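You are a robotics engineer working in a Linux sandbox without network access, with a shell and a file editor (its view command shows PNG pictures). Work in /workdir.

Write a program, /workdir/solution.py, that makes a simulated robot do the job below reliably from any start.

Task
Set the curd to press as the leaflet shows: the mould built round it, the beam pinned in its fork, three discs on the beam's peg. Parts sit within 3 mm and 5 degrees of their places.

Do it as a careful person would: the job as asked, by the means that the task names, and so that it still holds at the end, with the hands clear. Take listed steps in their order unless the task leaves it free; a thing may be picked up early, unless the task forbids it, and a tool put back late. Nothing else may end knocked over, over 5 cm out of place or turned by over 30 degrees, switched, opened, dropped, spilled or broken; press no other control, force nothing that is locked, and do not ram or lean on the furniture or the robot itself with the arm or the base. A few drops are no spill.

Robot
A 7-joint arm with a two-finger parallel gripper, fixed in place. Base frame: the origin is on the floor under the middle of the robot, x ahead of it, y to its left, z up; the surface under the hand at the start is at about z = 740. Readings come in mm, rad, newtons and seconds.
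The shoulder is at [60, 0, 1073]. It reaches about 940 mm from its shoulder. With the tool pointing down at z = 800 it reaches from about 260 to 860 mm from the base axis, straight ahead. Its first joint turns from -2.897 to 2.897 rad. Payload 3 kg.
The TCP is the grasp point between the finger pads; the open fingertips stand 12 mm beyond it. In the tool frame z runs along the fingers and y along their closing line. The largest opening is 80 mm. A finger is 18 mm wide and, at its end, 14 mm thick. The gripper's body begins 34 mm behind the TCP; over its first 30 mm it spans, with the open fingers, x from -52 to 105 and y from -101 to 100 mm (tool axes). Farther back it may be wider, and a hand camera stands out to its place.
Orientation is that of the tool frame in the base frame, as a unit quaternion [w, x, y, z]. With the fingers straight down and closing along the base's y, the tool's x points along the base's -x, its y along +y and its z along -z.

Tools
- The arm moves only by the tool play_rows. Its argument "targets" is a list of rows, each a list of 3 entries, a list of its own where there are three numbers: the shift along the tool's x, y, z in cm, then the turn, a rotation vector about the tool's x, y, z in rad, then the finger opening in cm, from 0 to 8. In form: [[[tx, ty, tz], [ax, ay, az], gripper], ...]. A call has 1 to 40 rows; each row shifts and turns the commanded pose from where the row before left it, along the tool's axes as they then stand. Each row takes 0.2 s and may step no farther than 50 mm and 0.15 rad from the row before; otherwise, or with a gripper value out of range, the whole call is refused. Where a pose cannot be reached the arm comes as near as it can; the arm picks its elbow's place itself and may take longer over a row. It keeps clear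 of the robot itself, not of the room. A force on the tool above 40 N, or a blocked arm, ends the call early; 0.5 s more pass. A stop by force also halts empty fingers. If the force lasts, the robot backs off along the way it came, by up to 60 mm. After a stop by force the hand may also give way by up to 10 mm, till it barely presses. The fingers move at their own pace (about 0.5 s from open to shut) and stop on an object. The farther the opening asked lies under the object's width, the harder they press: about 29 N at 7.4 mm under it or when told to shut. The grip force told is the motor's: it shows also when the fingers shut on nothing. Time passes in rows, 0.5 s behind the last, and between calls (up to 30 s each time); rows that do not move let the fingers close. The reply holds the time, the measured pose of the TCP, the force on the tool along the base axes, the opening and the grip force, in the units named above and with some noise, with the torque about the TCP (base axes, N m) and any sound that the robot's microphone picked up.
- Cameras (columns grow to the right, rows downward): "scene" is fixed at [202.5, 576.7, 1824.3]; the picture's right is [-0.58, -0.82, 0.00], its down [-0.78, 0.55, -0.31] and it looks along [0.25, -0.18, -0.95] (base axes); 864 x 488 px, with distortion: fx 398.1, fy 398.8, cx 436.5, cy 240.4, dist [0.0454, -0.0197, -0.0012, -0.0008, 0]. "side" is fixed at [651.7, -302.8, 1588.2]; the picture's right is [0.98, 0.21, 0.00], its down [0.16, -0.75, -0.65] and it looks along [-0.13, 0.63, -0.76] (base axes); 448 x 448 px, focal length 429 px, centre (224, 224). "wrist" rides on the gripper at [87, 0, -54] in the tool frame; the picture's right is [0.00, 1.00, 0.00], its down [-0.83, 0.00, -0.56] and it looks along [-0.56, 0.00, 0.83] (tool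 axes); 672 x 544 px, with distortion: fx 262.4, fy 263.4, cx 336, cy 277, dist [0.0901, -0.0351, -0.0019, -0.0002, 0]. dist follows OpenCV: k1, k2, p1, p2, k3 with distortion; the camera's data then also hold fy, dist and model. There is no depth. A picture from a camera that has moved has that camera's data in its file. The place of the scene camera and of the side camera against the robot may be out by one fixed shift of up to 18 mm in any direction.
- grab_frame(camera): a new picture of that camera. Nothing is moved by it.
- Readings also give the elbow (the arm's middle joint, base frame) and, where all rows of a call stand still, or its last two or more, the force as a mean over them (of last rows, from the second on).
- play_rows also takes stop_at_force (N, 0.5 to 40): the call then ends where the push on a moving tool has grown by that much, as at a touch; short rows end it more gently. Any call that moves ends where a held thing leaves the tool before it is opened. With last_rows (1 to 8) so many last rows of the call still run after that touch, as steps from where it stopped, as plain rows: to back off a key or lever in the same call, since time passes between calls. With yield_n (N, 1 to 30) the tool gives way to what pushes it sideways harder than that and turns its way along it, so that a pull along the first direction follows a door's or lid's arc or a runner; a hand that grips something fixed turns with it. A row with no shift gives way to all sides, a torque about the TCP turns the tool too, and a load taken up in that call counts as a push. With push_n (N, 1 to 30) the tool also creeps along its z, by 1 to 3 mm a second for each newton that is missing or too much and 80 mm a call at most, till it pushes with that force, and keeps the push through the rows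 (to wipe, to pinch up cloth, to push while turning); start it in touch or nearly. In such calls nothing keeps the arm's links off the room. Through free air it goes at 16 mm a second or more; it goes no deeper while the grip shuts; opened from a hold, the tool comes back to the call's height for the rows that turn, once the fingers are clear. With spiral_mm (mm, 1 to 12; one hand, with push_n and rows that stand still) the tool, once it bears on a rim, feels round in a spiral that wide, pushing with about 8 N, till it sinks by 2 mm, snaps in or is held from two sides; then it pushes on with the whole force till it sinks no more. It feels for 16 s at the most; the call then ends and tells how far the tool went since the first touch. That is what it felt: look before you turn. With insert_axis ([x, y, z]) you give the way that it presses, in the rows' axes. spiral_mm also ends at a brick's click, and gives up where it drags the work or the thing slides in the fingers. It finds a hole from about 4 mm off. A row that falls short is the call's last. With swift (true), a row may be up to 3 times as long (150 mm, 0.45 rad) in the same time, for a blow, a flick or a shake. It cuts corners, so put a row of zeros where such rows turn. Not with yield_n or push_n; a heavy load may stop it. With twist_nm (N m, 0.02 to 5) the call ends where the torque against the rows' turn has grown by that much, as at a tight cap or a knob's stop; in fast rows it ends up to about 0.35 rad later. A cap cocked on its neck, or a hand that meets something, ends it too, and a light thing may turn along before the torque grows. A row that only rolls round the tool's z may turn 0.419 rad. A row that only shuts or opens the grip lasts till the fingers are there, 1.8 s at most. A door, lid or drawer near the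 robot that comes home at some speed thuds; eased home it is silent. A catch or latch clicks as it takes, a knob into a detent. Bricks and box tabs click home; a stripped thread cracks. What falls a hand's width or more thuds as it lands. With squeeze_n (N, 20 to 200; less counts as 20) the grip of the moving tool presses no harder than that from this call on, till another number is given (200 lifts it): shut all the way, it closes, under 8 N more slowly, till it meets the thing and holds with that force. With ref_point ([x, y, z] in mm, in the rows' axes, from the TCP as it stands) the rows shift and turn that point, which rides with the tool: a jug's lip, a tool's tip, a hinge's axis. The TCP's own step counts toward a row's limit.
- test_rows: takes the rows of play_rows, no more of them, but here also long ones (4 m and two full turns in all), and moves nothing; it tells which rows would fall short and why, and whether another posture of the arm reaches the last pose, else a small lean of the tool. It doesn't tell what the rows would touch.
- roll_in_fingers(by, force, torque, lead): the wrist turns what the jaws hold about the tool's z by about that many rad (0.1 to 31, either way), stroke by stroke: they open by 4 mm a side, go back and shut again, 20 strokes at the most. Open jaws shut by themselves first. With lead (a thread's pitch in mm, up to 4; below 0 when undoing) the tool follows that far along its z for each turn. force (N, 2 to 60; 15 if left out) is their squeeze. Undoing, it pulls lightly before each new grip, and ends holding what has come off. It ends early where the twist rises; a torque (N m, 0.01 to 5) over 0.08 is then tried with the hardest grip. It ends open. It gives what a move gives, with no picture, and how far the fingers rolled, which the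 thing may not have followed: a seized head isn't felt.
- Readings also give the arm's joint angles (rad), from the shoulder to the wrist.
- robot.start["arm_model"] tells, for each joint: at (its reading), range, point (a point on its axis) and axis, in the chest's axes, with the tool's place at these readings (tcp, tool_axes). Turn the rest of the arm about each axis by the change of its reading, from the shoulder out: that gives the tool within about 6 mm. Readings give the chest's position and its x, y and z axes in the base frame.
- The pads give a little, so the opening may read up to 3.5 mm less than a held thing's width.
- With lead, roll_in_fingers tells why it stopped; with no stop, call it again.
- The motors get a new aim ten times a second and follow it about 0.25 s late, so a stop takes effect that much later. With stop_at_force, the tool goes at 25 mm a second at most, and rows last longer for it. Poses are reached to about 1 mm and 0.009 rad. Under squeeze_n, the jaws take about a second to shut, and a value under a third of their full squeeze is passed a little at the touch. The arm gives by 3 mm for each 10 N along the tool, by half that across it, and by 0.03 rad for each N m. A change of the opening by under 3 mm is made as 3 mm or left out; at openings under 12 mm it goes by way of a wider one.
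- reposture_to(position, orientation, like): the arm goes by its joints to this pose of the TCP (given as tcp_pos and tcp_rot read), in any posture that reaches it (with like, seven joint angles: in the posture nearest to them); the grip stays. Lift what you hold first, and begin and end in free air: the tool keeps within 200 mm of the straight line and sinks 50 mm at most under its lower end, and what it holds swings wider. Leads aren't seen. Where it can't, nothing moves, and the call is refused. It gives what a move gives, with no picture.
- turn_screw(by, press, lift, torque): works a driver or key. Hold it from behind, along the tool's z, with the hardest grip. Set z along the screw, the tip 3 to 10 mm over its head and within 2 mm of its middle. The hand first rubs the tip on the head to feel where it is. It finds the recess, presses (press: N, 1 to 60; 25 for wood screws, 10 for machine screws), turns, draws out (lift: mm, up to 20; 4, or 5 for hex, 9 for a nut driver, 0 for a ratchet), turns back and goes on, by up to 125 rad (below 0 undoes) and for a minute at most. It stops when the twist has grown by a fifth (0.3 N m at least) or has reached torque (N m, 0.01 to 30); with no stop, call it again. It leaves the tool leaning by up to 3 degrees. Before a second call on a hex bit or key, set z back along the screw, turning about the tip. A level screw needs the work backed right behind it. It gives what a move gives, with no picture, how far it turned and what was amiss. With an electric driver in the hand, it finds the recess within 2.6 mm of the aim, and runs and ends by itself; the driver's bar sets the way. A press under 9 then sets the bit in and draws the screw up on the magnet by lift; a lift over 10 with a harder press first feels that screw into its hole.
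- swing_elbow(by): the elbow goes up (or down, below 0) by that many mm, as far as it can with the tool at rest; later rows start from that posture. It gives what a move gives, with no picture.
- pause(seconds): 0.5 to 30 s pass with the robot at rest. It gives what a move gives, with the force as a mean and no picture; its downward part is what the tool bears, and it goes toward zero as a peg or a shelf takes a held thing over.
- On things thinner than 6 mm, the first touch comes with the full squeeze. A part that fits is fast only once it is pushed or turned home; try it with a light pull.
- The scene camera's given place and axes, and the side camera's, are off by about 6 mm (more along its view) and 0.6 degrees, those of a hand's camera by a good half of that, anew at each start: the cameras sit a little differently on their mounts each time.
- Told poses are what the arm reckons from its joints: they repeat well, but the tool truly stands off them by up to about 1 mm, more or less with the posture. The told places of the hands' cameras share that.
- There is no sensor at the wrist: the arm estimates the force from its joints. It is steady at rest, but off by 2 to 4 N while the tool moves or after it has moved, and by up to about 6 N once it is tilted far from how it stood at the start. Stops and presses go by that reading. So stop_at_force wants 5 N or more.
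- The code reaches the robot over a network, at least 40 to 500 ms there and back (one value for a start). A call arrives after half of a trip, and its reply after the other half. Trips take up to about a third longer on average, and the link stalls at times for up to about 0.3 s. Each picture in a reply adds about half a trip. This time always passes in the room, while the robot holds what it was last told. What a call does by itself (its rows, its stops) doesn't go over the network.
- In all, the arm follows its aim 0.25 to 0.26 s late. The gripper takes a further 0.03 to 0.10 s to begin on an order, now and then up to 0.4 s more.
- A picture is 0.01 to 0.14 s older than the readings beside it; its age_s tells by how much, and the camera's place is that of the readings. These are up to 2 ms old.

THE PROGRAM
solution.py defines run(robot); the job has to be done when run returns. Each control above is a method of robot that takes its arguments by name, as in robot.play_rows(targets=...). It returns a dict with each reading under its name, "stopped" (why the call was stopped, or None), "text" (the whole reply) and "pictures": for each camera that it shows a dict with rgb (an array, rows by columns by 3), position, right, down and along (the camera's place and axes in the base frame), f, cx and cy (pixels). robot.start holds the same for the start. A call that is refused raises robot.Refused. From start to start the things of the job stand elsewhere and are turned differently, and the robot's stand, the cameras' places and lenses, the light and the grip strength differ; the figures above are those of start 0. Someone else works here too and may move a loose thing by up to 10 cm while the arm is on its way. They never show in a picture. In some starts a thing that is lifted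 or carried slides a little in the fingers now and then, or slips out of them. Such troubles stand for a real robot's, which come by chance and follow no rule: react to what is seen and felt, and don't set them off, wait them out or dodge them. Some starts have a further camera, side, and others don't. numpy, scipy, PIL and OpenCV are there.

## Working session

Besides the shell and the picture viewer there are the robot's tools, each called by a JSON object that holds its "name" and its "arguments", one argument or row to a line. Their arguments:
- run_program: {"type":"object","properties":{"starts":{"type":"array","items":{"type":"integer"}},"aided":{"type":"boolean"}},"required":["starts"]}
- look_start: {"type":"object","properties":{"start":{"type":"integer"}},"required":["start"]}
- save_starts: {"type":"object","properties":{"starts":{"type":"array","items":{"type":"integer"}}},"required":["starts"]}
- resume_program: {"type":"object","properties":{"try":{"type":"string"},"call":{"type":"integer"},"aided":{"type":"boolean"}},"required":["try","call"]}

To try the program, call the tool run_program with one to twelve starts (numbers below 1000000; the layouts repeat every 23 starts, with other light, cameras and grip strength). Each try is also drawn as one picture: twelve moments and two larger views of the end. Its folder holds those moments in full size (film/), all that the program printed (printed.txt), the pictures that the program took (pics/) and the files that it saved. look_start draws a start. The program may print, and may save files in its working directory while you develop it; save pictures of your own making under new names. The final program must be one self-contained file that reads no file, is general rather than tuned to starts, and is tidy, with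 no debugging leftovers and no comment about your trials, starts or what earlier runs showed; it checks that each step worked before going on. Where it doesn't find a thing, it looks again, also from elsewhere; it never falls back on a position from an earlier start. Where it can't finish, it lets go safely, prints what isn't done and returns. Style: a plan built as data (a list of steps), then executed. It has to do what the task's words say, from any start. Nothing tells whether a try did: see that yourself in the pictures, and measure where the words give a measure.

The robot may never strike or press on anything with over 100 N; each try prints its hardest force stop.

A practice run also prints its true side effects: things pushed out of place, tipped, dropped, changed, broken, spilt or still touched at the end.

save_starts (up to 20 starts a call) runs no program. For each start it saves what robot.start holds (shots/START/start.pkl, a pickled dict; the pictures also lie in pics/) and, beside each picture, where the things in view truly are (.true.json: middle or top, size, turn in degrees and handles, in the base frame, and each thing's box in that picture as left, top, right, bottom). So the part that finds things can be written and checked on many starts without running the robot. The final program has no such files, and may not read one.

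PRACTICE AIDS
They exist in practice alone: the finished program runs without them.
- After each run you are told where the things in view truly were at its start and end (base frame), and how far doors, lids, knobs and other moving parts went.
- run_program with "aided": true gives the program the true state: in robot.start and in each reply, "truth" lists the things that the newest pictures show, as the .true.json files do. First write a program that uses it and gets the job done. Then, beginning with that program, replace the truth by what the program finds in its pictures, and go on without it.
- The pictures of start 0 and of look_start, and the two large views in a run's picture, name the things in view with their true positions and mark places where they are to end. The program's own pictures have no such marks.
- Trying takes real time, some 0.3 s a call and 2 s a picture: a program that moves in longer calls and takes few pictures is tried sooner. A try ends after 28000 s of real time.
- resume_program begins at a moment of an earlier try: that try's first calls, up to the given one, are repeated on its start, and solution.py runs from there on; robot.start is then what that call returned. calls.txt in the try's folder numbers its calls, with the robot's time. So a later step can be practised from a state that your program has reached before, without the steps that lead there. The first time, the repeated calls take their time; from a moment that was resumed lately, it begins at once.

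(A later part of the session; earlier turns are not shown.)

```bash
        room, arm, body, self.part = self.room, self.arm, self.part, None
        if room.held and arm.width > arm.held_width - 3.5:
            grip = Grip(inv(room.in_hand), arm.width, 0)
            _, goal = self.planner.put(body.kind, grip, self.parking(body, LIES[body.kind][0]), room.others(body), PLAY)
            return self.park(goal)
        near, room.held = (arm.tool[:3, 3] if room.held or not body else body.middle), None
        arm.grip(max(arm.opening, arm.width + 2 * PLAY) if arm.opening == 0 else arm.opening)
        self.rise()
        if body:
            room.bodies.remove(body)
            room.find(body.kind, near)

    def insist(self, action, *args):
        """Repeat an action until it says that it is done, recovering from troubles on the way."""
        reason = "it does not come to sit right"
        for _ in range(8):
            try:
                if action(*args):
                    return
            except Trouble as trouble:
                reason = str(trouble)
                self.recover()
        raise Trouble(reason)

    def make_way(self):
        """Move aside the parts that would be hard to get at later; tells whether none is left to move."""
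        for body, cost in self.in_the_way():
            move = self.detour(body, cost - 1.5) if lie_of(body) == 0 and not body.holder else Move()
            if move.grip:
                self.take(body, move)
                self.park(move.goal)
        return True


def run(robot):
    job = Job(robot)
    job.room.survey()
    job.insist(job.make_way)
    for step in PLAN:
        job.insist(job.attempt, step)
E
cat > traces.py <<'E'
def mv(m): return 'none' if not m.grip else 'cost %.1f grip %s lean %.0f open %.1f' % (m.cost, m.grip.pose[:3, 3], np.degrees(np.arcsin(m.pick[2, 0])), m.opening)
_d = Job.direct
def d_(self, step, bodies):
    r = _d(self, step, bodies)
    if bodies is self.room.bodies: log(' direct', mv(r[1]))
    return r
Job.direct = d_
trace(Job, 'detour', lambda j, r, b, *a: '%s %s %s' % (b.kind.name, mv(r), r.grip and pT(r.goal)))
trace(Job, 'in_the_way', lambda j, r: [(b.kind.name, round(c, 1)) for b, c in r])
trace(Job, 'measure', lambda j, r, b, v: '%s ev %.2f' % (pT(b.pose), evidence(b.kind, b.pose, v[-1:], j.room.others(b))))
trace(Job, 'take'); trace(Job, 'set_down'); trace(Job, 'let_go'); trace(Room, 'find', lambda R, r, *a: pT(R.bodies[-1].pose))
_ch = Job.check_hand
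def ch(self, view):
    R = self.room; before = R.in_hand; _ch(self, view)
    log(' check_hand %.2f change %s skew@tool %s' % (evidence(R.held.kind, R.held.pose, [view], R.others(R.held)), p6(offset(R.in_hand, before)), p6(offset(R.skew @ self.arm.tool, self.arm.tool))))
Job.check_hand = ch
_feel = Arm.feel
def feel(self, target, near, **k):
    r = _feel(self, target, near, **k); R = JOB[0].room
    if R.held: T = inB(R, R.skew @ self.tool @ R.in_hand); log('  feel', r, 'part', pT(T))
    return r
Arm.feel = feel
_rec = Job.recover
def rec(self):
    log(' TROUBLE', sys.exc_info()[1]); EVENTS.append(str(sys.exc_info()[1])[:60]); _rec(self)
Job.recover = rec
trace(Job, 'inspect', lambda j, r, st, b, t: '%s score %.2f miss %s inB %s' % (r, j.seen[0], p6(j.seen[1]), pT(inB(j.room, b.pose))))
JOB, EVENTS = [], []
def run(robot):
    i = -1
    try:
        if CFG['resume']: job = load(robot, CFG['resume'][0]); first = CFG['resume'][1]; JOB.append(job)
        else:
            job = Job(Proxy(robot, robot.start)); JOB.append(job); job.room.survey(); first = -1
        if first < 0: dump(job, 'state-1.pkl'); job.insist(job.make_way)
        for i, step in enumerate(PLAN):
            if i < first or (CFG['steps'] and i >= CFG['steps']): continue
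            dump(job, 'state%d.pkl' % i); log('STEP', i, step.text, 'after call', job.room.robot.n)
            job.insist(job.attempt, step)
        print('DONE', EVENTS); log('DONE', EVENTS)
    except Exception:
        log(traceback.format_exc()); print('FAILED step', i, EVENTS, traceback.format_exc()[-200:]); log('FAILED', i, EVENTS)
E
python3 - <<'E'
s=open('/workdir/dbg.py').read()
s=s.replace("def inB(R, T): return inv(level(R.built(PRESS)[0].pose)) @ T","def inB(R, T): return inv(R.bodies[0].pose) @ T")
s=s.replace("{k: v for k, v in vars(b).items() if k not in ('kind', 'shape')}) for b in R.bodies], mount","{k: (R.bodies.index(v) if k == 'holder' and v in R.bodies else None if k == 'holder' else v) for k, v in vars(b).items() if k not in ('kind', 'shape')}) for b in R.bodies], rim=R.rim, mount")
s=s.replace("    R.mount, R.table = d['mount'], d['table']; R.arm.read(robot.start);","    for b in R.bodies: b.holder = None if b.holder is None else R.bodies[b.holder]\n    R.mount, R.table, R.rim = d['mount'], d['table'], d['rim']; R.arm.read(robot.start); R.arm.aim = R.arm.tool;")
s=s.replace("str(extra).replace('the commanded pose', 'cp').replace('the force on the tool', 'F')[:330] if extra else ''))","str(extra.get('stopped') or extra).replace('the commanded pose', 'cp').replace('the force on the tool', 'F').replace(\"changed by as much as was asked; cp now lies on the row's line, as far along as the tool got\", '')[:330] if extra else ''))")
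open('/workdir/dbg.py','w').write(s)
E
cat > t_plan.py <<'E'
from dev import *
class FakeRobot:
    def __init__(s,i): s.start=pickle.load(open(f'/workdir/shots/{i}/start.pkl','rb'))
def job_for(s):
    J=Job(FakeRobot(s)); R=J.room; R.bodies,M=world(s); R.bodies[0].built=True
    for b in R.bodies:
        if b.kind is not LEAFLET: b.pose=flat(*b.pose[:2,3],{SHORT:746,LONG:746,PIN:762}.get(b.kind,740),yaw_of(b.pose))
        if b.kind in(SHORT,LONG,PIN): b.holder=[h for h in R.bodies if h.kind is (REST if b.kind is PIN else RACK)][0]
        if b.kind is PEG and s==16: b.pose=flat(574,333,740,rad(-138))@shifted(LIES[PEG][1],(-21,0,0))
    V=run_views(('011' if s<12 else '013')+f'_start{s}',M); R.rim=R.search(V).table_rim()
    return J
def desc(m): return 'inf' if m.grip is None else '%.1f(l%d r%d %s)'%(m.cost,round(deg(np.arcsin(m.pick[2,0]))),round(deg(np.linalg.norm(offset(m.pick,m.source@m.grip.pose)[3:]))),m.grip.pose[:3,3].round().astype(int))
if __name__=='__main__':
  for s in map(int,sys.argv[1:]):
    J=job_for(s); R=J.room; out=[]; t0=time.time()
    for b,c in J.in_the_way():
        m=J.detour(b); out.append('%s %.1f -> %s to %s'%(b.kind.name,c,desc(m),m.grip and apply(inv(R.bodies[0].pose),m.goal[:3,3])[:2].round()))
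    print(s,'%.0fs'%(time.time()-t0),cv2.minAreaRect(R.rim)[1],' | '.join(out),flush=True)
E
./mk.sh; (./py t_plan.py 1 16 5 > /tmp/o1 2>&1 & ./py t_plan.py 10 17 21 > /tmp/o2 2>&1; wait); cat /tmp/o1 /tmp/o2
```

```text
1692 solution.py
1 34s (710.6422729492188, 1207.384765625) 
16 44s (719.4812622070312, 1216.223876953125) pressing peg inf -> inf to None
5 29s (710.6421508789062, 1212.6878662109375) drain board 4.0 -> 3.9(l25 r0 [-72   0  29]) to [-536.  -93.] | disc inf -> inf to None
10 42s (694.7326049804688, 1217.9915771484375) drain board 4.2 -> 4.7(l25 r6 [36 52 29]) to [373. 153.] | curd inf -> inf to None | pressing board inf -> 2.3(l25 r0 [ 0  0 30]) to [503.   2.]
17 35s (1202.5, 720.0) drain board 5.1 -> inf to None | disc inf -> 1.5(l0 r0 [ 0  0 17]) to [477. 129.]
21 40s (717.1220703125, 1209.717041015625) drain board 9.2 -> inf to None
```

```bash
cd /workdir; ls; wc -l src/*.py; cat mk.sh build.sh py
```

```text
base.py
build.sh
cam.py
collect.py
cstat.py
dbg.py
dev.py
leaf.py
meas.pkl
meas.py
meas2.pkl
meas2.py
mk.sh
mont.py
pics
py
runs
shots
solution.py
src
start0
t_find.py
t_plan.py
tr.py
traces.py
v
  231 src/a_geo.py
  122 src/b_parts.py
  245 src/c_view.py
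  152 src/d_find.py
  182 src/e_arm.py
  185 src/f_plan.py
  179 src/g_room.py
  298 src/h_job.py
 1594 total
#!/bin/sh
# usage: mk.sh [run step [laststep]]  -> dev build
cd /workdir
if [ -n "$1" ] && [ "$1" != "-" ]; then echo "CFG['resume']=('/workdir/runs/$1/state$2.pkl',$2)" > /tmp/cfg.py; python3 -c "import pickle;print('call',pickle.load(open('/workdir/runs/$1/state$2.pkl','rb'))['n'])"; else : > /tmp/cfg.py; fi
[ -n "$3" ] && echo "CFG['steps']=$3" >> /tmp/cfg.py
./build.sh dbg.py traces.py /tmp/cfg.py
#!/bin/sh
cd /workdir; cat src/[a-h]_*.py $@ > solution.py; python3 -c "import ast;ast.parse(open('solution.py').read())" && wc -l solution.py
#!/bin/sh
export OMP_NUM_THREADS=1 OPENBLAS_NUM_THREADS=1 PYTHONPATH=/workdir:$PYTHONPATH
cd /workdir; exec python3 "$@"
```

```bash
cd /workdir; cat src/a_*.py src/b_*.py
```

```text
import cv2
import numpy as np
from scipy.spatial.transform import Rotation

# ---------------------------------------------------------------- poses (4 x 4 matrices, mm and rad)


def unit(v):
    v = np.asarray(v, float)
    return v / np.maximum(np.linalg.norm(v, axis=-1, keepdims=True), 1e-12)


def wrap(angle, period=2 * np.pi):
    return (angle + period / 2) % period - period / 2


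def frame(pos=(0, 0, 0), rot=(0, 0, 0)):
    """Pose from a position and a rotation vector or matrix."""
    T = np.eye(4)
    rot = np.asarray(rot, float)
    T[:3, :3] = rot if rot.ndim == 2 else cv2.Rodrigues(rot)[0]
    T[:3, 3] = pos
    return T


def flat(x, y, z, yaw=0.0):
    return frame((x, y, z), (0, 0, yaw))


def inv(T):
    return frame(-T[:3, :3].T @ T[:3, 3], T[:3, :3].T)


def apply(T, points):
    return np.asarray(points, float) @ T[:3, :3].T + T[:3, 3]


def rotvec(R):
    return Rotation.from_matrix(R[:3, :3]).as_rotvec()


def yaw_of(T):
    return np.arctan2(T[1, 0] - T[0, 1], T[0, 0] + T[1, 1])


def shifted(T, by):
    return frame(T[:3, 3] + by, T[:3, :3])


def raised(T, dz):
    return shifted(T, (0, 0, dz))


def nudged(T, step):
    """T moved by step[:3] and turned about its own origin by step[3:], both in the outer axes."""
    return frame(T[:3, 3] + step[:3], frame(rot=step[3:])[:3, :3] @ T[:3, :3])


def offset(T, ref):
    """The step by which ref has to be nudged to become T."""
    return np.r_[T[:3, 3] - ref[:3, 3], rotvec(T[:3, :3] @ ref[:3, :3].T)]


# ---------------------------------------------------------------- shapes


class Round:
    """A cylinder or cone from `foot` along a coordinate axis."""

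    def __init__(self, foot, length, radius, top_radius=None, axis=2):
        self.foot, self.length = np.array(foot, float), length
        self.radii = (radius, radius if top_radius is None else top_radius)
        self.axis, self.u, self.v = np.roll(np.eye(3), -axis, 0)

    def depth(self, P):
        """Signed distance, below zero inside."""
        d = P - self.foot
        h = d @ self.axis
        radius = np.interp(h, (0, self.length), self.radii)
        return outside(np.stack([np.hypot(d @ self.u, d @ self.v) - radius,
                                 np.abs(h - self.length / 2) - self.length / 2], -1))

    def rims(self):
        """Points, tangents and two cross directions of both end circles."""
        for h, radius in zip((0, self.length), self.radii):
            a = np.linspace(0, 2 * np.pi, int(np.clip(round(radius / 2) * 6, 24, 72)), endpoint=False)
            out = np.outer(np.cos(a), self.u) + np.outer(np.sin(a), self.v)
            yield self.foot + h * self.axis + radius * out, np.cross(self.axis, out), out, self.axis + 0 * out

    def outline(self, eye):
        """Points and tangents of the two side lines seen from `eye`."""
        d = eye - self.foot
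        radius, slope = self.radii[0], (self.radii[1] - self.radii[0]) / self.length
        ratio = (radius + slope * (d @ self.axis)) / max(np.hypot(d @ self.u, d @ self.v), 1e-6)
        h = np.linspace(0.1, 0.9, int(self.length / 2.5) + 2) * self.length
        for side in (-1, 1) if abs(ratio) < 1 else ():
            a = np.arctan2(d @ self.v, d @ self.u) + side * np.arccos(ratio)
            out = np.cos(a) * self.u + np.sin(a) * self.v
            line = self.axis + slope * out
            yield self.foot + radius * out + np.outer(h, line), unit(line) + 0 * h[:, None]

    def entry(self, eye, rays, shrink):
        """Where each ray enters and leaves, in ray lengths."""
        e = eye - self.foot
        eu, ev, eh = e @ self.u, e @ self.v, e @ self.axis
        du, dv, dh = rays @ self.u, rays @ self.v, rays @ self.axis + 1e-9
        a, b = du * du + dv * dv + 1e-9, eu * du + ev * dv
        disc = b * b - a * (eu * eu + ev * ev - (min(self.radii) - shrink) ** 2)
        root = np.sqrt(np.maximum(disc, 0))
        h0, h1 = (shrink - eh) / dh, (self.length - shrink - eh) / dh
        return (np.maximum((-b - root) / a, np.minimum(h0, h1)),
                np.where(disc > 0, np.minimum((root - b) / a, np.maximum(h0, h1)), -np.inf))


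def outside(q):
    return np.linalg.norm(np.maximum(q, 0), axis=-1) + np.minimum(q.max(-1), 0)


class Shape:
    """Boxes (x0, x1, y0, y1, z0, z1) and rounds, less round holes."""

    def __init__(self, boxes=(), rounds=(), holes=(), spacing=3.0):
        spans = np.sort(np.array(boxes, float).reshape(-1, 3, 2), 2)
        self.lo, self.hi = spans[:, :, 0], spans[:, :, 1]
        self.rounds, self.holes, self.spacing = list(rounds), list(holes), spacing
        lines = list(self.lines())
        P, tangent, u, v = (np.vstack(part) for part in zip(*lines))
        line = np.concatenate([np.full(len(found[0]), i) for i, found in enumerate(lines)])
        filled = sum(self.depth(P + 0.2 * (a * u + b * v)) < 0 for a in (-1, 1) for b in (-1, 1))
        sharp = filled % 2 == 1
        self.points, self.tangents, self.line = P[sharp], tangent[sharp], line[sharp]
        self.convex = filled[sharp] == 1
        self.bounds = np.array([P.min(0), P.max(0)])
        self.centre = self.bounds.mean(0)
        self.radius = np.linalg.norm(P - self.centre, axis=1).max()

    def lines(self):
        for lo, hi in zip(self.lo, self.hi):
            for k in range(3):
                along, u, v = np.roll(np.eye(3), -k, 0)
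                n = max(2, int(round((hi[k] - lo[k]) / self.spacing)))
                steps = (np.arange(n)[:, None] + 0.5) / n * along
                for corner in (0 * u, u, v, u + v):
                    yield lo + (steps + corner) * (hi - lo), along + 0 * steps, u + 0 * steps, v + 0 * steps
        for piece in self.rounds + self.holes:
            yield from piece.rims()

    def depth(self, P, solid=False):
        """Signed distance of points from the surface, below zero inside; `solid` fills the holes."""
        d = np.full(len(P), np.inf)
        if len(self.lo):
            d = outside(np.abs(P[:, None] - (self.lo + self.hi) / 2) - (self.hi - self.lo) / 2).min(1)
        for piece in self.rounds:
            d = np.minimum(d, piece.depth(P))
        for hole in () if solid else self.holes:
            d = np.maximum(d, -hole.depth(P))
        return d

    def edges(self, eye):
        """Points, tangents, line numbers and convexity of all creases and of the outlines seen from `eye`."""
        parts = [(self.points, self.tangents, self.line, self.convex)]
        for piece in self.rounds:
            for P, tangent in piece.outline(eye):
                parts.append((P, tangent, np.full(len(P), 1000 + len(parts)), np.ones(len(P), bool)))
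        return [np.concatenate(part) for part in zip(*parts)]

    def hit(self, eye, rays, shrink=0.0):
        """How many ray lengths from `eye` each ray meets the shape; inf where it misses."""
        first = np.full(len(rays), np.inf)
        aim = self.centre - eye
        near = np.flatnonzero((unit(rays) @ aim) ** 2 > aim @ aim - self.radius ** 2)
        rays, spans = rays[near], []
        for lo, hi in zip(self.lo + shrink, self.hi - shrink):
            a, b = (lo - eye)[:, None] / (rays.T + 1e-9), (hi - eye)[:, None] / (rays.T + 1e-9)
            spans.append((np.minimum(a, b).max(0), np.maximum(a, b).min(0)))
        spans += [piece.entry(eye, rays, shrink) for piece in self.rounds]
        for enter, leave in spans:
            first[near] = np.minimum(first[near], np.where((enter < leave) & (enter > 0), enter, np.inf))
        return first


class Cushion(Shape):
    """A box with rounded edges, which shows nothing but its outline."""

    def __init__(self, box, rounding):
        super().__init__([box])
        inward = np.tile((rounding, -rounding), 3)
        self.rounding, self.core, self.body = rounding, Shape([box + inward]), Shape([box + 0.3 * inward])

    def edges(self, eye):
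        core = self.core
        out = unit(np.cross(core.tangents, core.points - eye))
        P = core.points + self.rounding * out * np.sign((out * (core.points - core.centre)).sum(1))[:, None]
        on_outline = core.depth(P) > 0.999 * self.rounding
        return P[on_outline], core.tangents[on_outline], core.line[on_outline], core.convex[on_outline]

    def hit(self, eye, rays, shrink=0.0):
        return self.body.hit(eye, rays, shrink)


class Group:
    """Several shapes that keep their places to each other, in the frame `pose`."""

    def __init__(self, bodies, pose):
        self.parts = [(shape, inv(pose) @ T) for shape, T in bodies]

    def edges(self, eye):
        found = []
        for i, (shape, T) in enumerate(self.parts):
            P, tangents, line, convex = shape.edges(apply(inv(T), eye))
            found.append((apply(T, P), tangents @ T[:3, :3].T, line + 2000 * i, convex))
        return [np.concatenate(part) for part in zip(*found)]

    def hit(self, eye, rays, shrink=0.0):
        return np.min([shape.hit(apply(inv(T), eye), rays @ T[:3, :3], shrink) for shape, T in self.parts], 0)


def gap(shape, pose, other, other_pose, far):
    """The least distance between two shapes, below zero if they overlap; at most `far`."""
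    apart = pose[:3, :3] @ shape.centre + pose[:3, 3] - other_pose[:3, :3] @ other.centre - other_pose[:3, 3]
    if apart @ apart > (shape.radius + other.radius + far) ** 2:
        return far
    T = inv(other_pose) @ pose
    for a, b, into in ((shape, other, T), (other, shape, inv(T))):
        P = apply(into, a.points)
        P = P[((P > b.bounds[0] - far) & (P < b.bounds[1] + far)).all(1)]
        if len(P):
            far = min(far, b.depth(P, solid=True).min())
    return far


# ---------------------------------------------------------------- the kit
# The press's frame has its origin on the table under the middle of the plinth, x from the post toward
# the discs and y away from the beaker. A part's frame is turned as the part lies in the finished press.


def both(box, axis):
    """A box and its mirror image."""
    mirror = list(box)
    mirror[2 * axis], mirror[2 * axis + 1] = -box[2 * axis + 1], -box[2 * axis]
    return [box, tuple(mirror)]


class Kind:
    """A sort of thing. It looks the same after 1 / `symmetry` of a turn (None: any); `patch` has its colour."""

    def __init__(self, name, shape, colour, symmetry=1, patch=None):
        self.name, self.shape, self.colour, self.patch = name, shape, colour, patch or shape
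        self.round, self.symmetry = symmetry is None, symmetry or 1
        low, high = self.patch.bounds
        P = np.random.default_rng(0).uniform(low, high, (4000, 3))
        self.core = P[self.patch.depth(P, solid=True) < -1][:150]


TABLE_Z = 740.0
PLINTH_Z, RECESS_Y, RECESS_Z = 56.0, -93.6, 6.0
HINGE = np.array([-160.2, 0, 184.3])
FORK_HALF, FORK_TOP = 20.3, 203.0
GROOVE_X, GROOVE_Z, FLOOR_Z, SLOT_Y = 49.0, 5.5, 12.4, 32.0
CURD_H, LID_H, SPIGOT_H, PEG_H, DISC_H = 44.0, 30.0, 12.5, 42.3, 12.0
BEAM_H, BEAM_HOLE, BEAM_PEG_X, BEAM_PEG_H = 21.8, np.array([-145.0, 0, 11.5]), 140.0, 45.5
PIN_HEAD, PIN_SHANK = 17.0, 45.0
RACK_SLOTS, RACK_FLOOR = (-57, -19, 19, 57), 6.0
CRADLE, REST_HOLE = flat(30, -25, 22), np.array([-25.0, 0, 18.0])

PRESS = Kind("press", Shape(
    [(-189.8, 100, -125, 70, 0, 13.8), (-81.8, 81.8, -61.8, 61.8, 13.8, PLINTH_Z),
     *both((76, 81.8, -61.8, 61.8, PLINTH_Z, 62.4), 0), (-76, 76, 56, 61.8, PLINTH_Z, 62.4),
     *both((20.5, 76, -61.8, -56, PLINTH_Z, 62.4), 0), (-178, -142.3, -FORK_HALF, FORK_HALF, 13.8, 172.5),
     *both((-178, -142.3, 8.7, FORK_HALF, 172.5, FORK_TOP), 1)],
    [Round((x, y, 13.8), 0.6, 3.8) for x in (-178, 90) for y in (-113, 58)],
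    [Round((0, RECESS_Y, RECESS_Z), 13.8 - RECESS_Z, 23.7),
     Round(HINGE - (0, FORK_HALF, 0), 2 * FORK_HALF, 4.2, axis=1)], spacing=4.0), "wood")
BEAKER = Kind("beaker", Shape([], [Round((0, 0, 0), 44, 21.8, 26)], [Round((0, 0, 3), 41, 19.8, 23.5)]), "blue", None)
DRAIN = Kind("drain board", Shape(
    [(-75, 75, -55, 55, 0, GROOVE_Z), (-44.6, 44.6, -45.4, 45.4, GROOVE_Z, FLOOR_Z),
     *both((53.4, 69, -45.4, 45.4, GROOVE_Z, FLOOR_Z), 0), *both((-69, 69, 45.4, 49, GROOVE_Z, FLOOR_Z), 1),
     *both((69, 75, -55, 55, GROOVE_Z, 24.2), 0),
     (-69, 69, 49, 55, GROOVE_Z, 24.2), *both((9, 69, -55, -49, GROOVE_Z, 24.2), 0),
     (-9, 9, -55, -49, GROOVE_Z, FLOOR_Z), (-9, 9, -77.8, -55, 4, 10.4),
     *both((9, 13, -77.8, -55, 4, 18.3), 0)]), "pine")
SHORT = Kind("short board", Shape(
    [(-45, 45, -4, 4, 0, 35.8), (-27.45, 27.45, -4, 4, 35.8, 66.2), *both((36.55, 45, -4, 4, 35.8, 66.2), 0)],
    spacing=2.0), "brown", 2)
LONG = Kind("long board", Shape(
    [(-63, 63, -4, 4, 30, 59.3), (-44.5, 44.5, -4, 4, 0, 30), *both((53.5, 63, -4, 4, 0, 30), 0)],
    spacing=2.0), "pine", 2)
CURD = Kind("curd", Cushion((-41.9, 41.9, -25, 25, 0.2, 43.3), 5.6), "cloth", 2)
LID = Kind("pressing board", Shape([(-44, 44, -27, 27, 0, 12)], [Round((0, 0, 12), LID_H - 12, 14)],
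                                   [Round((0, 0, 16), LID_H - 16, 7.2)]), "pine", 2)
PEG = Kind("pressing peg", Shape([], [Round((0, 0, 0), SPIGOT_H, 5.8),
                                      Round((0, 0, SPIGOT_H), PEG_H - SPIGOT_H, 10.8)]), "brown", None)
BEAM = Kind("beam", Shape([(-160, 160, -8, 8, 0, BEAM_H)],
                          [Round((BEAM_PEG_X, 0, BEAM_H), BEAM_PEG_H - 4, 5),
                           Round((BEAM_PEG_X, 0, BEAM_H + BEAM_PEG_H - 4), 4, 4.9, 3.6)],
                          [Round(BEAM_HOLE - (0, 8, 0), 16, 4.3, axis=1)]), "pine")
PIN = Kind("hinge pin", Shape([], [Round((0, -PIN_HEAD, 0), PIN_HEAD, 9.4, axis=1),
                                   Round((0, 0, 0), PIN_SHANK - 3, 3.8, axis=1),
                                   Round((0, PIN_SHANK - 3, 0), 3, 3.7, 2.2, axis=1)]), "red",
           patch=Shape([], [Round((0, -PIN_HEAD, 0), PIN_HEAD, 9.4, axis=1)]))
DISC = Kind("disc", Shape([], [Round((0, 0, 0), DISC_H, 25.9)], [Round((0, 0, 0), DISC_H, 6)]), "iron", None)
RACK = Kind("board rack", Shape(
    [(-72, 72, -71.4, 71.4, 0, RACK_FLOOR), *both((64.3, 72, -71.4, 71.4, RACK_FLOOR, 19.3), 0),
     (-64.3, 64.3, -14.1, 14.1, RACK_FLOOR, 19.3), *both((-64.3, 64.3, 23.9, 52.1, RACK_FLOOR, 19.3), 1),
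     *both((-64.3, 64.3, 61.9, 71.4, RACK_FLOOR, 19.3), 1)], spacing=4.0), "wood", 2)
REST = Kind("pin rest", Shape(
    [(-50, 50, -22, 22, 0, 17.8), (21.2, 25.1, -22, 22, 17.8, 23.7), (34.9, 38.8, -22, 22, 17.8, 23.7),
     (25.3, 34.7, -43.7, -22, 0, 12.7)], [], [Round(REST_HOLE - (0, 0, 13), 12.8, 8)]), "brown")
LEAFLET = Kind("leaflet", Shape([(-211, 211, 0, 3, 0, 300)], spacing=10.0), "paper")
LEAFLET_LEAN = frame((0, 0, 3), (-0.52, 0, 0))
CONTENTS = {RACK: [(kind, flat(0, y, RACK_FLOOR)) for kind, y in zip((SHORT, SHORT, LONG, LONG), RACK_SLOTS)],
            REST: [(PIN, CRADLE)]}


def lowest(shape, pose):
    return (shape.points @ pose[2, :3]).min() + pose[2, 3]


def lying(kind, *turns):
    """The kind's poses on a level surface at height 0 when it is turned by each of the rotation vectors (degrees)."""
    return [raised(T, -lowest(kind.shape, T)) for T in (frame(rot=np.radians(turn)) for turn in turns)]


# How each part can come to rest. From each of these ways, one turn in the hand leads to the one before it.
UPRIGHT = np.eye(4)
LIES = {
    BEAKER: [UPRIGHT, *lying(BEAKER, (0, 84.5, 0), (0, 180, 0))],
    DRAIN: [UPRIGHT],
    SHORT: [UPRIGHT, *lying(SHORT, (0, 90, 0), (90, 0, 0))],
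    LONG: [UPRIGHT, *lying(LONG, (0, 90, 0), (90, 0, 0))],
    CURD: [UPRIGHT],
    LID: [UPRIGHT],
    PEG: [UPRIGHT, *lying(PEG, (0, 90, 0), (0, 180, 0))],
    BEAM: [UPRIGHT],
    PIN: lying(PIN, (-7.6, 0, 0), (90, 0, 0)),
    DISC: [UPRIGHT],
}


class Body:
    """A thing in the room with its believed pose. `holder` is the thing that it stands in."""

    def __init__(self, kind, pose, built=False, holder=None):
        self.kind, self.shape, self.pose, self.built, self.holder = kind, kind.shape, pose, built, holder

    def __iter__(self):
        return iter((self.shape, self.pose))

    @property
    def middle(self):
        return apply(self.pose, self.shape.centre)
```

```bash
cd /workdir; cat src/c_*.py src/d_*.py
```

```text
# ---------------------------------------------------------------- pictures and model fits

CAMERA = frame((87, 0, -54), Rotation.from_matrix(
    [[0, -0.8267, -0.5627], [1, 0, 0], [0, -0.5627, 0.8267]]).as_matrix())
FINGER = Shape([(-9.5, 9.5, 0, 14.5, -8, 12), (-10.5, 10.5, 1, 20, -20, -8), (-11.5, 11.5, 1, 27, -35, -20)],
               spacing=4.0)
FINGER_MASK = Shape([(-10.7, 10.7, -1.5, 15.5, -10, 12.8), (-12, 12, 0, 22, -24, -6), (-13.5, 13.5, 0, 31, -40, -19)])
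PALM = Shape([(-19, 19, -102, 102, -48, -34), (-24, 24, -102, 102, -70, -48), (-29, 29, -102, 102, -104, -70),
              (-40, 40, -90, 90, -150, -104), (-52, -19, -16.5, 16.5, -84, -45), (73, 110, -13, 13, -86, -48),
              (29, 73, -7, 7, -104, -68)], spacing=7.0)
PALM_MASK = Shape([(-19, 19.5, -103, 103, -100, -33)])
HALF_TURN = flat(0, 0, 0, np.pi)
EDGE_FLOOR = 0.02

# Each colour as ranges of warmth (log red over blue), greenness and log brightness, relative to the table's.
ANY = (-9, 9)
COLOURS = {
    "table": ((-0.2, 0.16), (-0.06, 0.06), ANY),
    "blue": ((-9, -0.22), ANY, ANY),
    "wood": ((0.48, 9), (-0.15, 0.115), ANY),
    "pine": ((0.56, 9), (0.022, 0.115), ANY),
    "brown": ((0.42, 9), (-0.15, 0.02), (-9, 0.1)),
    "cloth": ((0.3, 0.62), (0.022, 0.1), (-0.75, 9)),
    "iron": ((0.15, 0.42), (-0.045, 0.03), (-9, -0.22)),
    "red": ((0.5, 9), (-9, -0.19), ANY),
    "paper": ((0.2, 0.55), (-0.04, 0.04), (-0.3, 9)),
}
COLOUR_BLUR = (0.08, 0.02, 0.15)


def hand_bodies(tool, width, palm=PALM, finger=FINGER):
    return [(palm, tool)] + [(finger, tool @ side @ flat(0, width / 2, 0)) for side in (np.eye(4), HALF_TURN)]


def table_colour(views):
    """Log colour of the table: the bluest large area of the pictures."""
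    logs = np.log(np.vstack([view.rgb[::6, ::6].reshape(-1, 3) for view in views]) + 8)
    blueness = logs[:, 2] - logs[:, 0]
    return np.median(logs[np.abs(blueness - np.percentile(blueness, 90)) < 0.08], axis=0)


class View:
    """One picture with its camera. `mount` is the camera's true pose in the frame it is told to have."""

    def __init__(self, picture, width=None, mount=None, table=None):
        self.rgb = cv2.GaussianBlur(np.asarray(picture["rgb"], np.float32), (0, 0), 0.6)
        axes = np.array([picture[k] for k in ("right", "down", "along")], float).T
        self.told = frame(picture["position"], Rotation.from_matrix(axes).as_matrix())
        self.focal = np.array([picture["f"], picture.get("fy", picture["f"])], float)
        self.middle = np.array([picture["cx"], picture["cy"]], float) - 0.5
        self.dist = np.array(picture.get("dist", np.zeros(5)), float)
        self.size = np.array(self.rgb.shape[1::-1])
        self.width, self.tool = width, self.told @ inv(CAMERA)
        self.hand = [] if width is None else hand_bodies(self.tool, width, PALM_MASK, FINGER_MASK)
        self.table, self.maps = table, {}
        self.set_mount(np.eye(4) if mount is None else mount)

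    def set_mount(self, mount):
        self.pose = self.told @ mount
        self.eye = self.pose[:3, 3]

    def correct(self, skew):
        """Move the camera and the hand from where they were told to be to where they are."""
        self.pose, self.tool = skew @ self.pose, skew @ self.tool
        self.eye, self.hand = self.pose[:3, 3], [(shape, skew @ T) for shape, T in self.hand]

    def project(self, P):
        """Pixels of points; points behind or far beside the camera land far outside the picture."""
        local = (P - self.eye) @ self.pose[:3, :3]
        xy = local[..., :2] / np.maximum(local[..., 2:], 1e-3)
        x, y = xy[..., 0], xy[..., 1]
        r2 = np.minimum(x * x + y * y, 3.0)
        k1, k2, p1, p2, k3 = self.dist
        gain = 1 + r2 * (k1 + r2 * (k2 + r2 * k3))
        x, y = np.clip(x, -9, 9), np.clip(y, -9, 9)
        bent = np.stack([x * gain + 2 * p1 * x * y + p2 * (r2 + 2 * x * x),
                         y * gain + 2 * p2 * x * y + p1 * (r2 + 2 * y * y)], -1)
        return bent * self.focal + self.middle

    def rays(self, pixels):
        norm = (np.asarray(pixels, float).reshape(-1, 1, 2) - self.middle) / self.focal
        xy = cv2.undistortPoints(norm, np.eye(3), self.dist).reshape(-1, 2)
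        return np.c_[xy, np.ones(len(xy))] @ self.pose[:3, :3].T

    def inside(self, pixels, margin=4):
        return ((pixels > margin) & (pixels < self.size - 1 - margin)).all(-1)

    def sample(self, pixels, image=None):
        """Interpolated values at an array of pixels."""
        image = self.rgb if image is None else image
        count = pixels[..., 0].size
        grid = np.zeros((-(-max(count, 1) // 1024) * 1024, 2), np.float32)
        grid[:count] = pixels.reshape(-1, 2)
        values = cv2.remap(image, grid.reshape(-1, 1024, 2), None, cv2.INTER_LINEAR, borderMode=cv2.BORDER_REPLICATE)
        return values.reshape(len(grid), -1)[:count].reshape(pixels.shape[:-1] + image.shape[2:])

    def colour(self, name):
        """How well each pixel has the named colour, from 0 to 1."""
        if name not in self.maps:
            red, green, blue = cv2.split(np.log(cv2.GaussianBlur(self.rgb, (0, 0), 0.8) + 8) - np.float32(self.table))
            fit = np.ones_like(red)
            features = (red - blue, green - (red + blue) / 2, (red + green + blue) / 3)
            for value, (low, high), blur in zip(features, COLOURS[name], COLOUR_BLUR):
                fit *= np.clip(np.minimum(value - low, high - value) / blur + 0.5, 0, 1)
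            self.maps[name] = fit
        return self.maps[name]

    def cover(self, bodies):
        """Mask of the pixels that the bodies or the hand cover."""
        grid = np.mgrid[1:self.size[0]:3, 1:self.size[1]:3].T
        rays, covered = self.rays(grid), np.zeros(grid[..., 0].size, bool)
        for shape, T in list(bodies) + self.hand:
            covered |= np.isfinite(shape.hit(apply(inv(T), self.eye), rays @ T[:3, :3], -1.5))
        return cv2.resize(np.float32(covered).reshape(grid.shape[:2]), None, fx=3, fy=3)

    def sees(self, P, bodies):
        """Which points lie in the picture with none of the bodies, nor the hand, before them."""
        free = self.inside(self.project(P))
        for shape, T in list(bodies) + self.hand:
            ahead = np.flatnonzero(free)
            back = inv(T)
            free[ahead] = shape.hit(apply(back, self.eye), (P[ahead] - self.eye) @ T[:3, :3], 0.25) > 1
        return free

    def normals(self, P, tangents):
        """Pixels of edge points and the unit normals of the edges there."""
        pixels = self.project(P)
        along = unit(self.project(P + 0.1 * tangents) - pixels)
        return pixels, np.stack([-along[..., 1], along[..., 0]], -1)

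    def contrast(self, pixels, normals, line, reach):
        """Edge strength across each point at half-pixel steps, pooled with its neighbours on the line."""
        steps = np.arange(-2 * reach - 2, 2 * reach + 3) / 2
        across = pixels[:, None] + steps[:, None] * normals[:, None]
        along = (normals[:, ::-1] * (1, -1))[:, None]
        profile = sum(self.sample(across + k * along) for k in (-1.2, 0, 1.2)) / 3
        slope = profile[:, 2:] - profile[:, :-2]
        pooled, count = slope.copy(), np.ones(len(slope))
        joined = np.flatnonzero((line[1:] == line[:-1]) & (np.linalg.norm(np.diff(pixels, axis=0), axis=1) < 16))
        for a, b in ((joined, joined + 1), (joined + 1, joined)):
            pooled[a] += slope[b]
            count[a] += 1
        level = profile.mean((1, 2)) + 40
        return steps[1:-1], np.linalg.norm(pooled, axis=2) / (count * level)[:, None]

    def find_edges(self, pixels, normals, line, reach):
        """Offset (px) to the most likely picture edge along each normal, and a weight for it."""
        steps, strength = self.contrast(pixels, normals, line, reach)
        left, mid, right = strength[:, :-2], strength[:, 1:-1], strength[:, 2:]
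        trust = np.clip(mid / EDGE_FLOOR - 1, 0, None)
        trust = np.where((mid >= left) & (mid > right), trust / (trust + 2), 0)
        best = (trust * np.exp(-0.5 * (steps[1:-1] / (0.6 * reach)) ** 2)).argmax(1)
        a, b, c, trust = (values[np.arange(len(best)), best] for values in (left, mid, right, trust))
        return steps[1:-1][best] + np.clip(0.25 * (a - c) / np.minimum(a - 2 * b + c, -1e-9), -0.25, 0.25), trust


ON_TABLE = (20, 20, 0.3, 0.002, 0.002, 0.3)
EDGE_WEIGHT = 0.2  # Neighbouring edge points err together, so each counts for less.


def visible_edges(view, shape, pose, others):
    """The shape's edge points (in its own frame) that the view shows, with tangents, lines and weights."""
    P, tangents, line, convex = shape.edges(apply(inv(pose), view.eye))
    world = apply(pose, P)
    seen = view.sees(world, [(shape, pose), *others])
    across = 1 - (unit(world - view.eye) * (tangents @ pose[:3, :3].T)).sum(1) ** 2
    seen &= across > 0.06
    return P[seen], tangents[seen], line[seen], np.where(convex, 1.0, 0.25)[seen] * np.minimum(1.5 * across[seen], 1)


def edge_terms(view, pose, edges, reach):
    """Places of the edge points, their misfits (px), weights, and the misfits' change per mm of shift."""
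    P, tangents, line, weight = edges
    P = apply(pose, P)
    pixels, normals = view.normals(P, tangents @ pose[:3, :3].T)
    misfit, trust = view.find_edges(pixels, normals, line, reach)
    slope = ((view.project(P[:, None] + 0.05 * np.eye(3)) - pixels[:, None]) * normals[:, None]).sum(2) / 0.05
    return P, misfit, EDGE_WEIGHT * weight * trust / (1 + (misfit / (0.45 * reach)) ** 2) ** 2, slope


def refine(shape, start, views, others, spread=ON_TABLE, reaches=(6, 4, 3, 2, 2), axes=None, prior=None):
    """Fit a shape's edges to the pictures. `spread` is how far the pose may be from the prior, along `axes`."""
    turn = np.kron(np.eye(2), np.eye(3) if axes is None else axes[:3, :3])
    stiffness = turn @ np.diag(1 / np.square(spread)) @ turn.T
    pose, prior, edges = start, start if prior is None else prior, []
    for i, reach in enumerate(reaches):
        if i in (0, len(reaches) - 2):
            edges = [visible_edges(view, shape, pose, others) for view in views]
        H, g = stiffness.copy(), -stiffness @ offset(pose, prior)
        for view, seen in zip(views, edges):
            if len(seen[0]) > 3:
                P, misfit, weight, slope = edge_terms(view, pose, seen, reach)
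                J = np.c_[slope, np.cross(P - pose[:3, 3], slope)]
                H += J.T @ (J * weight[:, None])
                g += J.T @ (weight * misfit)
        pose = nudged(pose, np.linalg.solve(H, g))
    return pose


def support(shape, pose, views, others, slack=1.0):
    """The share of the shape's visible edges that the pictures confirm, and how many points were visible."""
    found = total = 0.0
    for view in views:
        P, tangents, line, weight = visible_edges(view, shape, pose, others)
        if len(P) > 3:
            pixels, normals = view.normals(apply(pose, P), tangents @ pose[:3, :3].T)
            misfit, trust = view.find_edges(pixels, normals, line, int(slack) + 1)
            found += (weight * np.minimum(2 * trust, 1) * (np.abs(misfit) < slack)).sum()
            total += weight.sum()
    return found / max(total, 1), total


def colour_share(kind, pose, views, others):
    """The share of a thing's visible surface that has its colour, and how many points were visible."""
    shares = []
    for view in views:
        eye, rays = apply(inv(pose), view.eye), kind.core - apply(inv(pose), view.eye)
        surface = apply(pose, eye + rays * np.minimum(kind.patch.hit(eye, rays), 1)[:, None])
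        surface = surface[view.sees(surface, [(kind.shape, pose), *others])]
        shares.extend(view.sample(view.project(surface), view.colour(kind.colour)))
    return (np.mean(shares) if shares else 0.0), len(shares)


def calibrate(shape, pose, views, others, mount):
    """Fit a fixed shape's pose together with the way the hand camera sits on its mount."""
    stiffness = np.diag(1 / np.square((20, 20, 0.15, 0.001, 0.001, 0.3, 3, 3, 3, 0.01, 0.01, 0.01)))
    prior = flat(*pose[:2, 3], TABLE_Z, yaw_of(pose))
    for reach in (8, 7, 6, 5, 4, 3, 3, 2, 2, 2):
        H, g = stiffness.copy(), -stiffness @ np.r_[offset(pose, prior), offset(mount, np.eye(4))]
        for view in views:
            view.set_mount(mount)
            seen = visible_edges(view, shape, pose, others)
            if len(seen[0]) > 3:
                P, misfit, weight, slope = edge_terms(view, pose, seen, reach)
                local = slope @ view.pose[:3, :3]
                J = np.c_[slope, np.cross(P - pose[:3, 3], slope), -local, -np.cross(apply(inv(view.pose), P), local)]
                H += J.T @ (J * weight[:, None])
                g += J.T @ (weight * misfit)
        step = np.linalg.solve(H, g)
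        pose, mount = nudged(pose, step[:6]), mount @ frame(step[6:9], step[9:])
    for view in views:
        view.set_mount(mount)
    return pose, mount


# ---------------------------------------------------------------- finding things

CELL = 2.5


class Search:
    """Looks for things in a set of views, inside a rectangle (x0, y0, x1, y1) of the table."""

    def __init__(self, views, area, known):
        self.views, self.known = views, []
        self.grid = np.stack(np.meshgrid(np.arange(area[0], area[2], CELL), np.arange(area[1], area[3], CELL)), -1)
        self.covers = [view.cover([]) for view in views]
        for body in known:
            self.add(body)

    def add(self, body):
        """Take a thing as known, so that its pixels count for nothing else."""
        self.known.append(body)
        self.covers = [np.maximum(cover, view.cover([body])) for view, cover in zip(self.views, self.covers)]

    def plan_view(self, colour, heights):
        """Map of the columns that show the colour at all of the heights."""
        total, count = np.zeros(self.grid.shape[:2], np.float32), np.full(self.grid.shape[:2], 0.05, np.float32)
        coarse = np.float32(self.grid[::4, ::4])
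        place = np.float32(np.stack(np.meshgrid(*[np.arange(n) / 4 for n in self.grid.shape[1::-1]]), -1))
        for view, cover in zip(self.views, self.covers):
            fit, free = 1.0, 1.0
            for z in heights:
                pixels = np.float32(view.project(np.dstack([coarse, np.full(coarse.shape[:2], z)])))
                pixels = cv2.remap(pixels, place, None, cv2.INTER_LINEAR, borderMode=cv2.BORDER_REPLICATE)
                fit = np.minimum(fit, cv2.remap(view.colour(colour), pixels, None, cv2.INTER_LINEAR))
                free = np.minimum(free, 1 - cv2.remap(cover, pixels, None, cv2.INTER_LINEAR, borderValue=1))
            total += fit * free
            count += free
        return total / count

    def peaks(self, plan, weigh, radius, turns, number):
        """Best (score, x, y, yaw) of a template on the map; `weigh` gives it for points in its own frame."""
        half = int(radius / CELL) + 1
        cells = np.stack(np.meshgrid(*[np.arange(-half, half + 1) * CELL] * 2), -1)
        scores = np.array([cv2.filter2D(plan, -1, np.float32(weigh(cells @ flat(0, 0, 0, yaw)[:2, :2])),
                                        borderType=cv2.BORDER_CONSTANT) for yaw in turns])
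        best, found = scores.max(0), []
        for _ in range(number):
            row, col = np.unravel_index(best.argmax(), best.shape)
            if best[row, col] < 0.25:
                break
            around = np.s_[max(row - 3, 0):row + 4, max(col - 3, 0):col + 4]
            local = scores[(slice(None),) + around].reshape(len(turns), -1)
            found.append([(top, *self.grid[around].reshape(-1, 2)[cell], yaw)
                          for top, cell, yaw in zip(local.max(1), local.argmax(1), turns)
                          if top > best[row, col] - 0.06])
            best[np.linalg.norm(self.grid - self.grid[row, col], axis=2) < 0.6 * radius] = 0
        return found

    def guesses(self, kind, lie, level, number):
        """For each likely place, the poses in which the kind, lying as `lie` on `level`, fits the colours."""
        corners = apply(lie, kind.patch.points)
        middle = (corners.min(0) + corners.max(0))[:2] / 2
        radius = np.linalg.norm(corners[:, :2] - middle, axis=1).max() + 14
        steps = np.arange(-radius, radius, 1.5)
        cells = np.stack(np.meshgrid(steps, steps), -1).reshape(-1, 2) + middle
        heights = np.linspace(corners[:, 2].min() + 1, corners[:, 2].max() - 1, 24 if radius > 100 else 10)
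        slices = np.array([kind.patch.depth(apply(inv(lie), np.c_[cells, np.full(len(cells), z)]), solid=True) < 0
                           for z in heights])
        wide = slices.sum(1) > 0.6 * slices.sum(1).max()
        print_ = np.uint8(slices[wide].any(0)).reshape(len(steps), -1)
        away = cv2.distanceTransform(1 - print_, cv2.DIST_L2, 3) * 1.5

        def weigh(P):
            gap = cv2.remap(away, np.float32((P + radius) / 1.5), None, cv2.INTER_LINEAR, borderValue=99)
            inner, halo = gap < 0.5, (gap > 3) & (gap < 11)
            return inner / inner.sum() - 0.8 * halo / halo.sum()

        upright = abs(lie[2, 2]) > 0.99
        span = 2 * np.pi / (kind.symmetry if upright else 1)
        turns = [0.0] if kind.round and upright else np.linspace(0, span, int(span / min(8 / radius, 0.2)), False)
        plan = self.plan_view(kind.colour, level + heights[wide][[0, -1]])
        return [[flat(x, y, level, yaw) @ shifted(lie, (*-middle, 0)) for _, x, y, yaw in place]
                for place in self.peaks(plan, weigh, radius, turns, number)]

    def best_views(self, shape, pose, number=3):
        """The views that show the most of a thing, and from near."""
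        P = apply(pose, shape.points[::len(shape.points) // 40 + 1])
        worth = [view.sees(P, self.known).mean() / np.linalg.norm(view.eye - P.mean(0)) for view in self.views]
        return [self.views[i] for i in np.argsort(worth)[::-1][:number]]

    def confirm(self, kind, poses, spread=ON_TABLE, contents=()):
        """Refine the most promising of the poses: (score from 0 to 1, pose). `contents` lie in the thing."""
        members = [(kind, UPRIGHT), *contents]
        shape = Group([(member.shape, T) for member, T in members], UPRIGHT) if contents else kind.shape
        views = self.best_views(kind.shape, poses[0])
        if len(poses) > 4:
            poses = sorted(poses, key=lambda T: -support(shape, T, views[:2], self.known, 2.5)[0])[:4]
        found = []
        for pose in poses:
            pose = refine(shape, pose, views, self.known, spread)
            around = self.known + [(shape, pose)] * bool(contents)
            found.append((np.mean([evidence(member, pose @ T, views, around) for member, T in members]), pose))
        return max(found, key=lambda pair: pair[0])

    def candidates(self, kind, lies=(UPRIGHT,), level=TABLE_Z, number=3, contents=()):
        """All (score, pose) worth a look, the best first."""
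        places = [poses for lie in lies for poses in self.guesses(kind, lie, level, number)]
        if contents:
            places = [poses + [T @ HALF_TURN for T in poses] for poses in places]
        return sorted((self.confirm(kind, poses, contents=contents) for poses in places), key=lambda pair: -pair[0])

    def polish(self, kind, pose):
        return best_fit(kind, pose, self.best_views(kind.shape, pose), self.known)

    def table_rim(self):
        """The outline of the table top."""
        bare = cv2.erode(np.uint8(self.plan_view("table", [TABLE_Z]) > 0.7), np.ones((3, 3), np.uint8))
        _, labels, stats, _ = cv2.connectedComponentsWithStats(bare)
        largest = labels == 1 + stats[1:, cv2.CC_STAT_AREA].argmax()
        return cv2.convexHull(np.float32(self.grid[largest]))[:, 0]

    def leaflet(self):
        """The leaflet by its lower edge: table before a straight line and at its ends, but none behind it."""
        def weigh(P):
            x, y = np.abs(P[..., 0]), P[..., 1]
            inner, front = (x < 205) & (y > 4) & (y < 22), (x < 205) & (y < -6) & (y > -24)
            ends = (x > 220) & (x < 250) & (y > 0) & (y < 22)
            return 0.4 * front / front.sum() + 0.6 * ends / ends.sum() - inner / inner.sum()

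        plan = self.plan_view("table", [TABLE_Z + 3])
        places = self.peaks(plan, weigh, 252, np.linspace(0, 2 * np.pi, 120, False), 3)
        found = [self.confirm(LEAFLET, [flat(x, y, TABLE_Z, yaw) @ LEAFLET_LEAN for _, x, y, yaw in place],
                              (30, 30, 3, 0.02, 0.02, 0.3)) for place in places]
        return sorted(found, key=lambda pair: -pair[0])


def evidence(kind, pose, views, others):
    """From 0 to 1: how well edges and colour in the views agree with the thing lying at this pose."""
    edges, count = support(kind.shape, pose, views, others, {CURD: 2.0, LEAFLET: 2.5}.get(kind, 1.0))
    return edges * colour_share(kind, pose, views, others)[0] * min(count / 20, 1)


def best_fit(kind, pose, views, others, spread=ON_TABLE, axes=None, step=6.0):
    """(evidence, pose) of the best fit from the pose and, unless that is plainly right, from beside it."""
    best = (-1.0, pose)
    for dx, dy in ((0, 0), (1, 0), (-1, 0), (0, 1), (0, -1), (1, 1), (-1, 1), (1, -1), (-1, -1)):
        fit = refine(kind.shape, pose @ flat(dx * step, dy * step, 0), views, others, spread, axes=axes, prior=pose)
        score = evidence(kind, fit, views, others)
        if score > best[0] + 0.02:
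            best = (score, fit)
        if best[0] > 0.85:
            break
    return best
```

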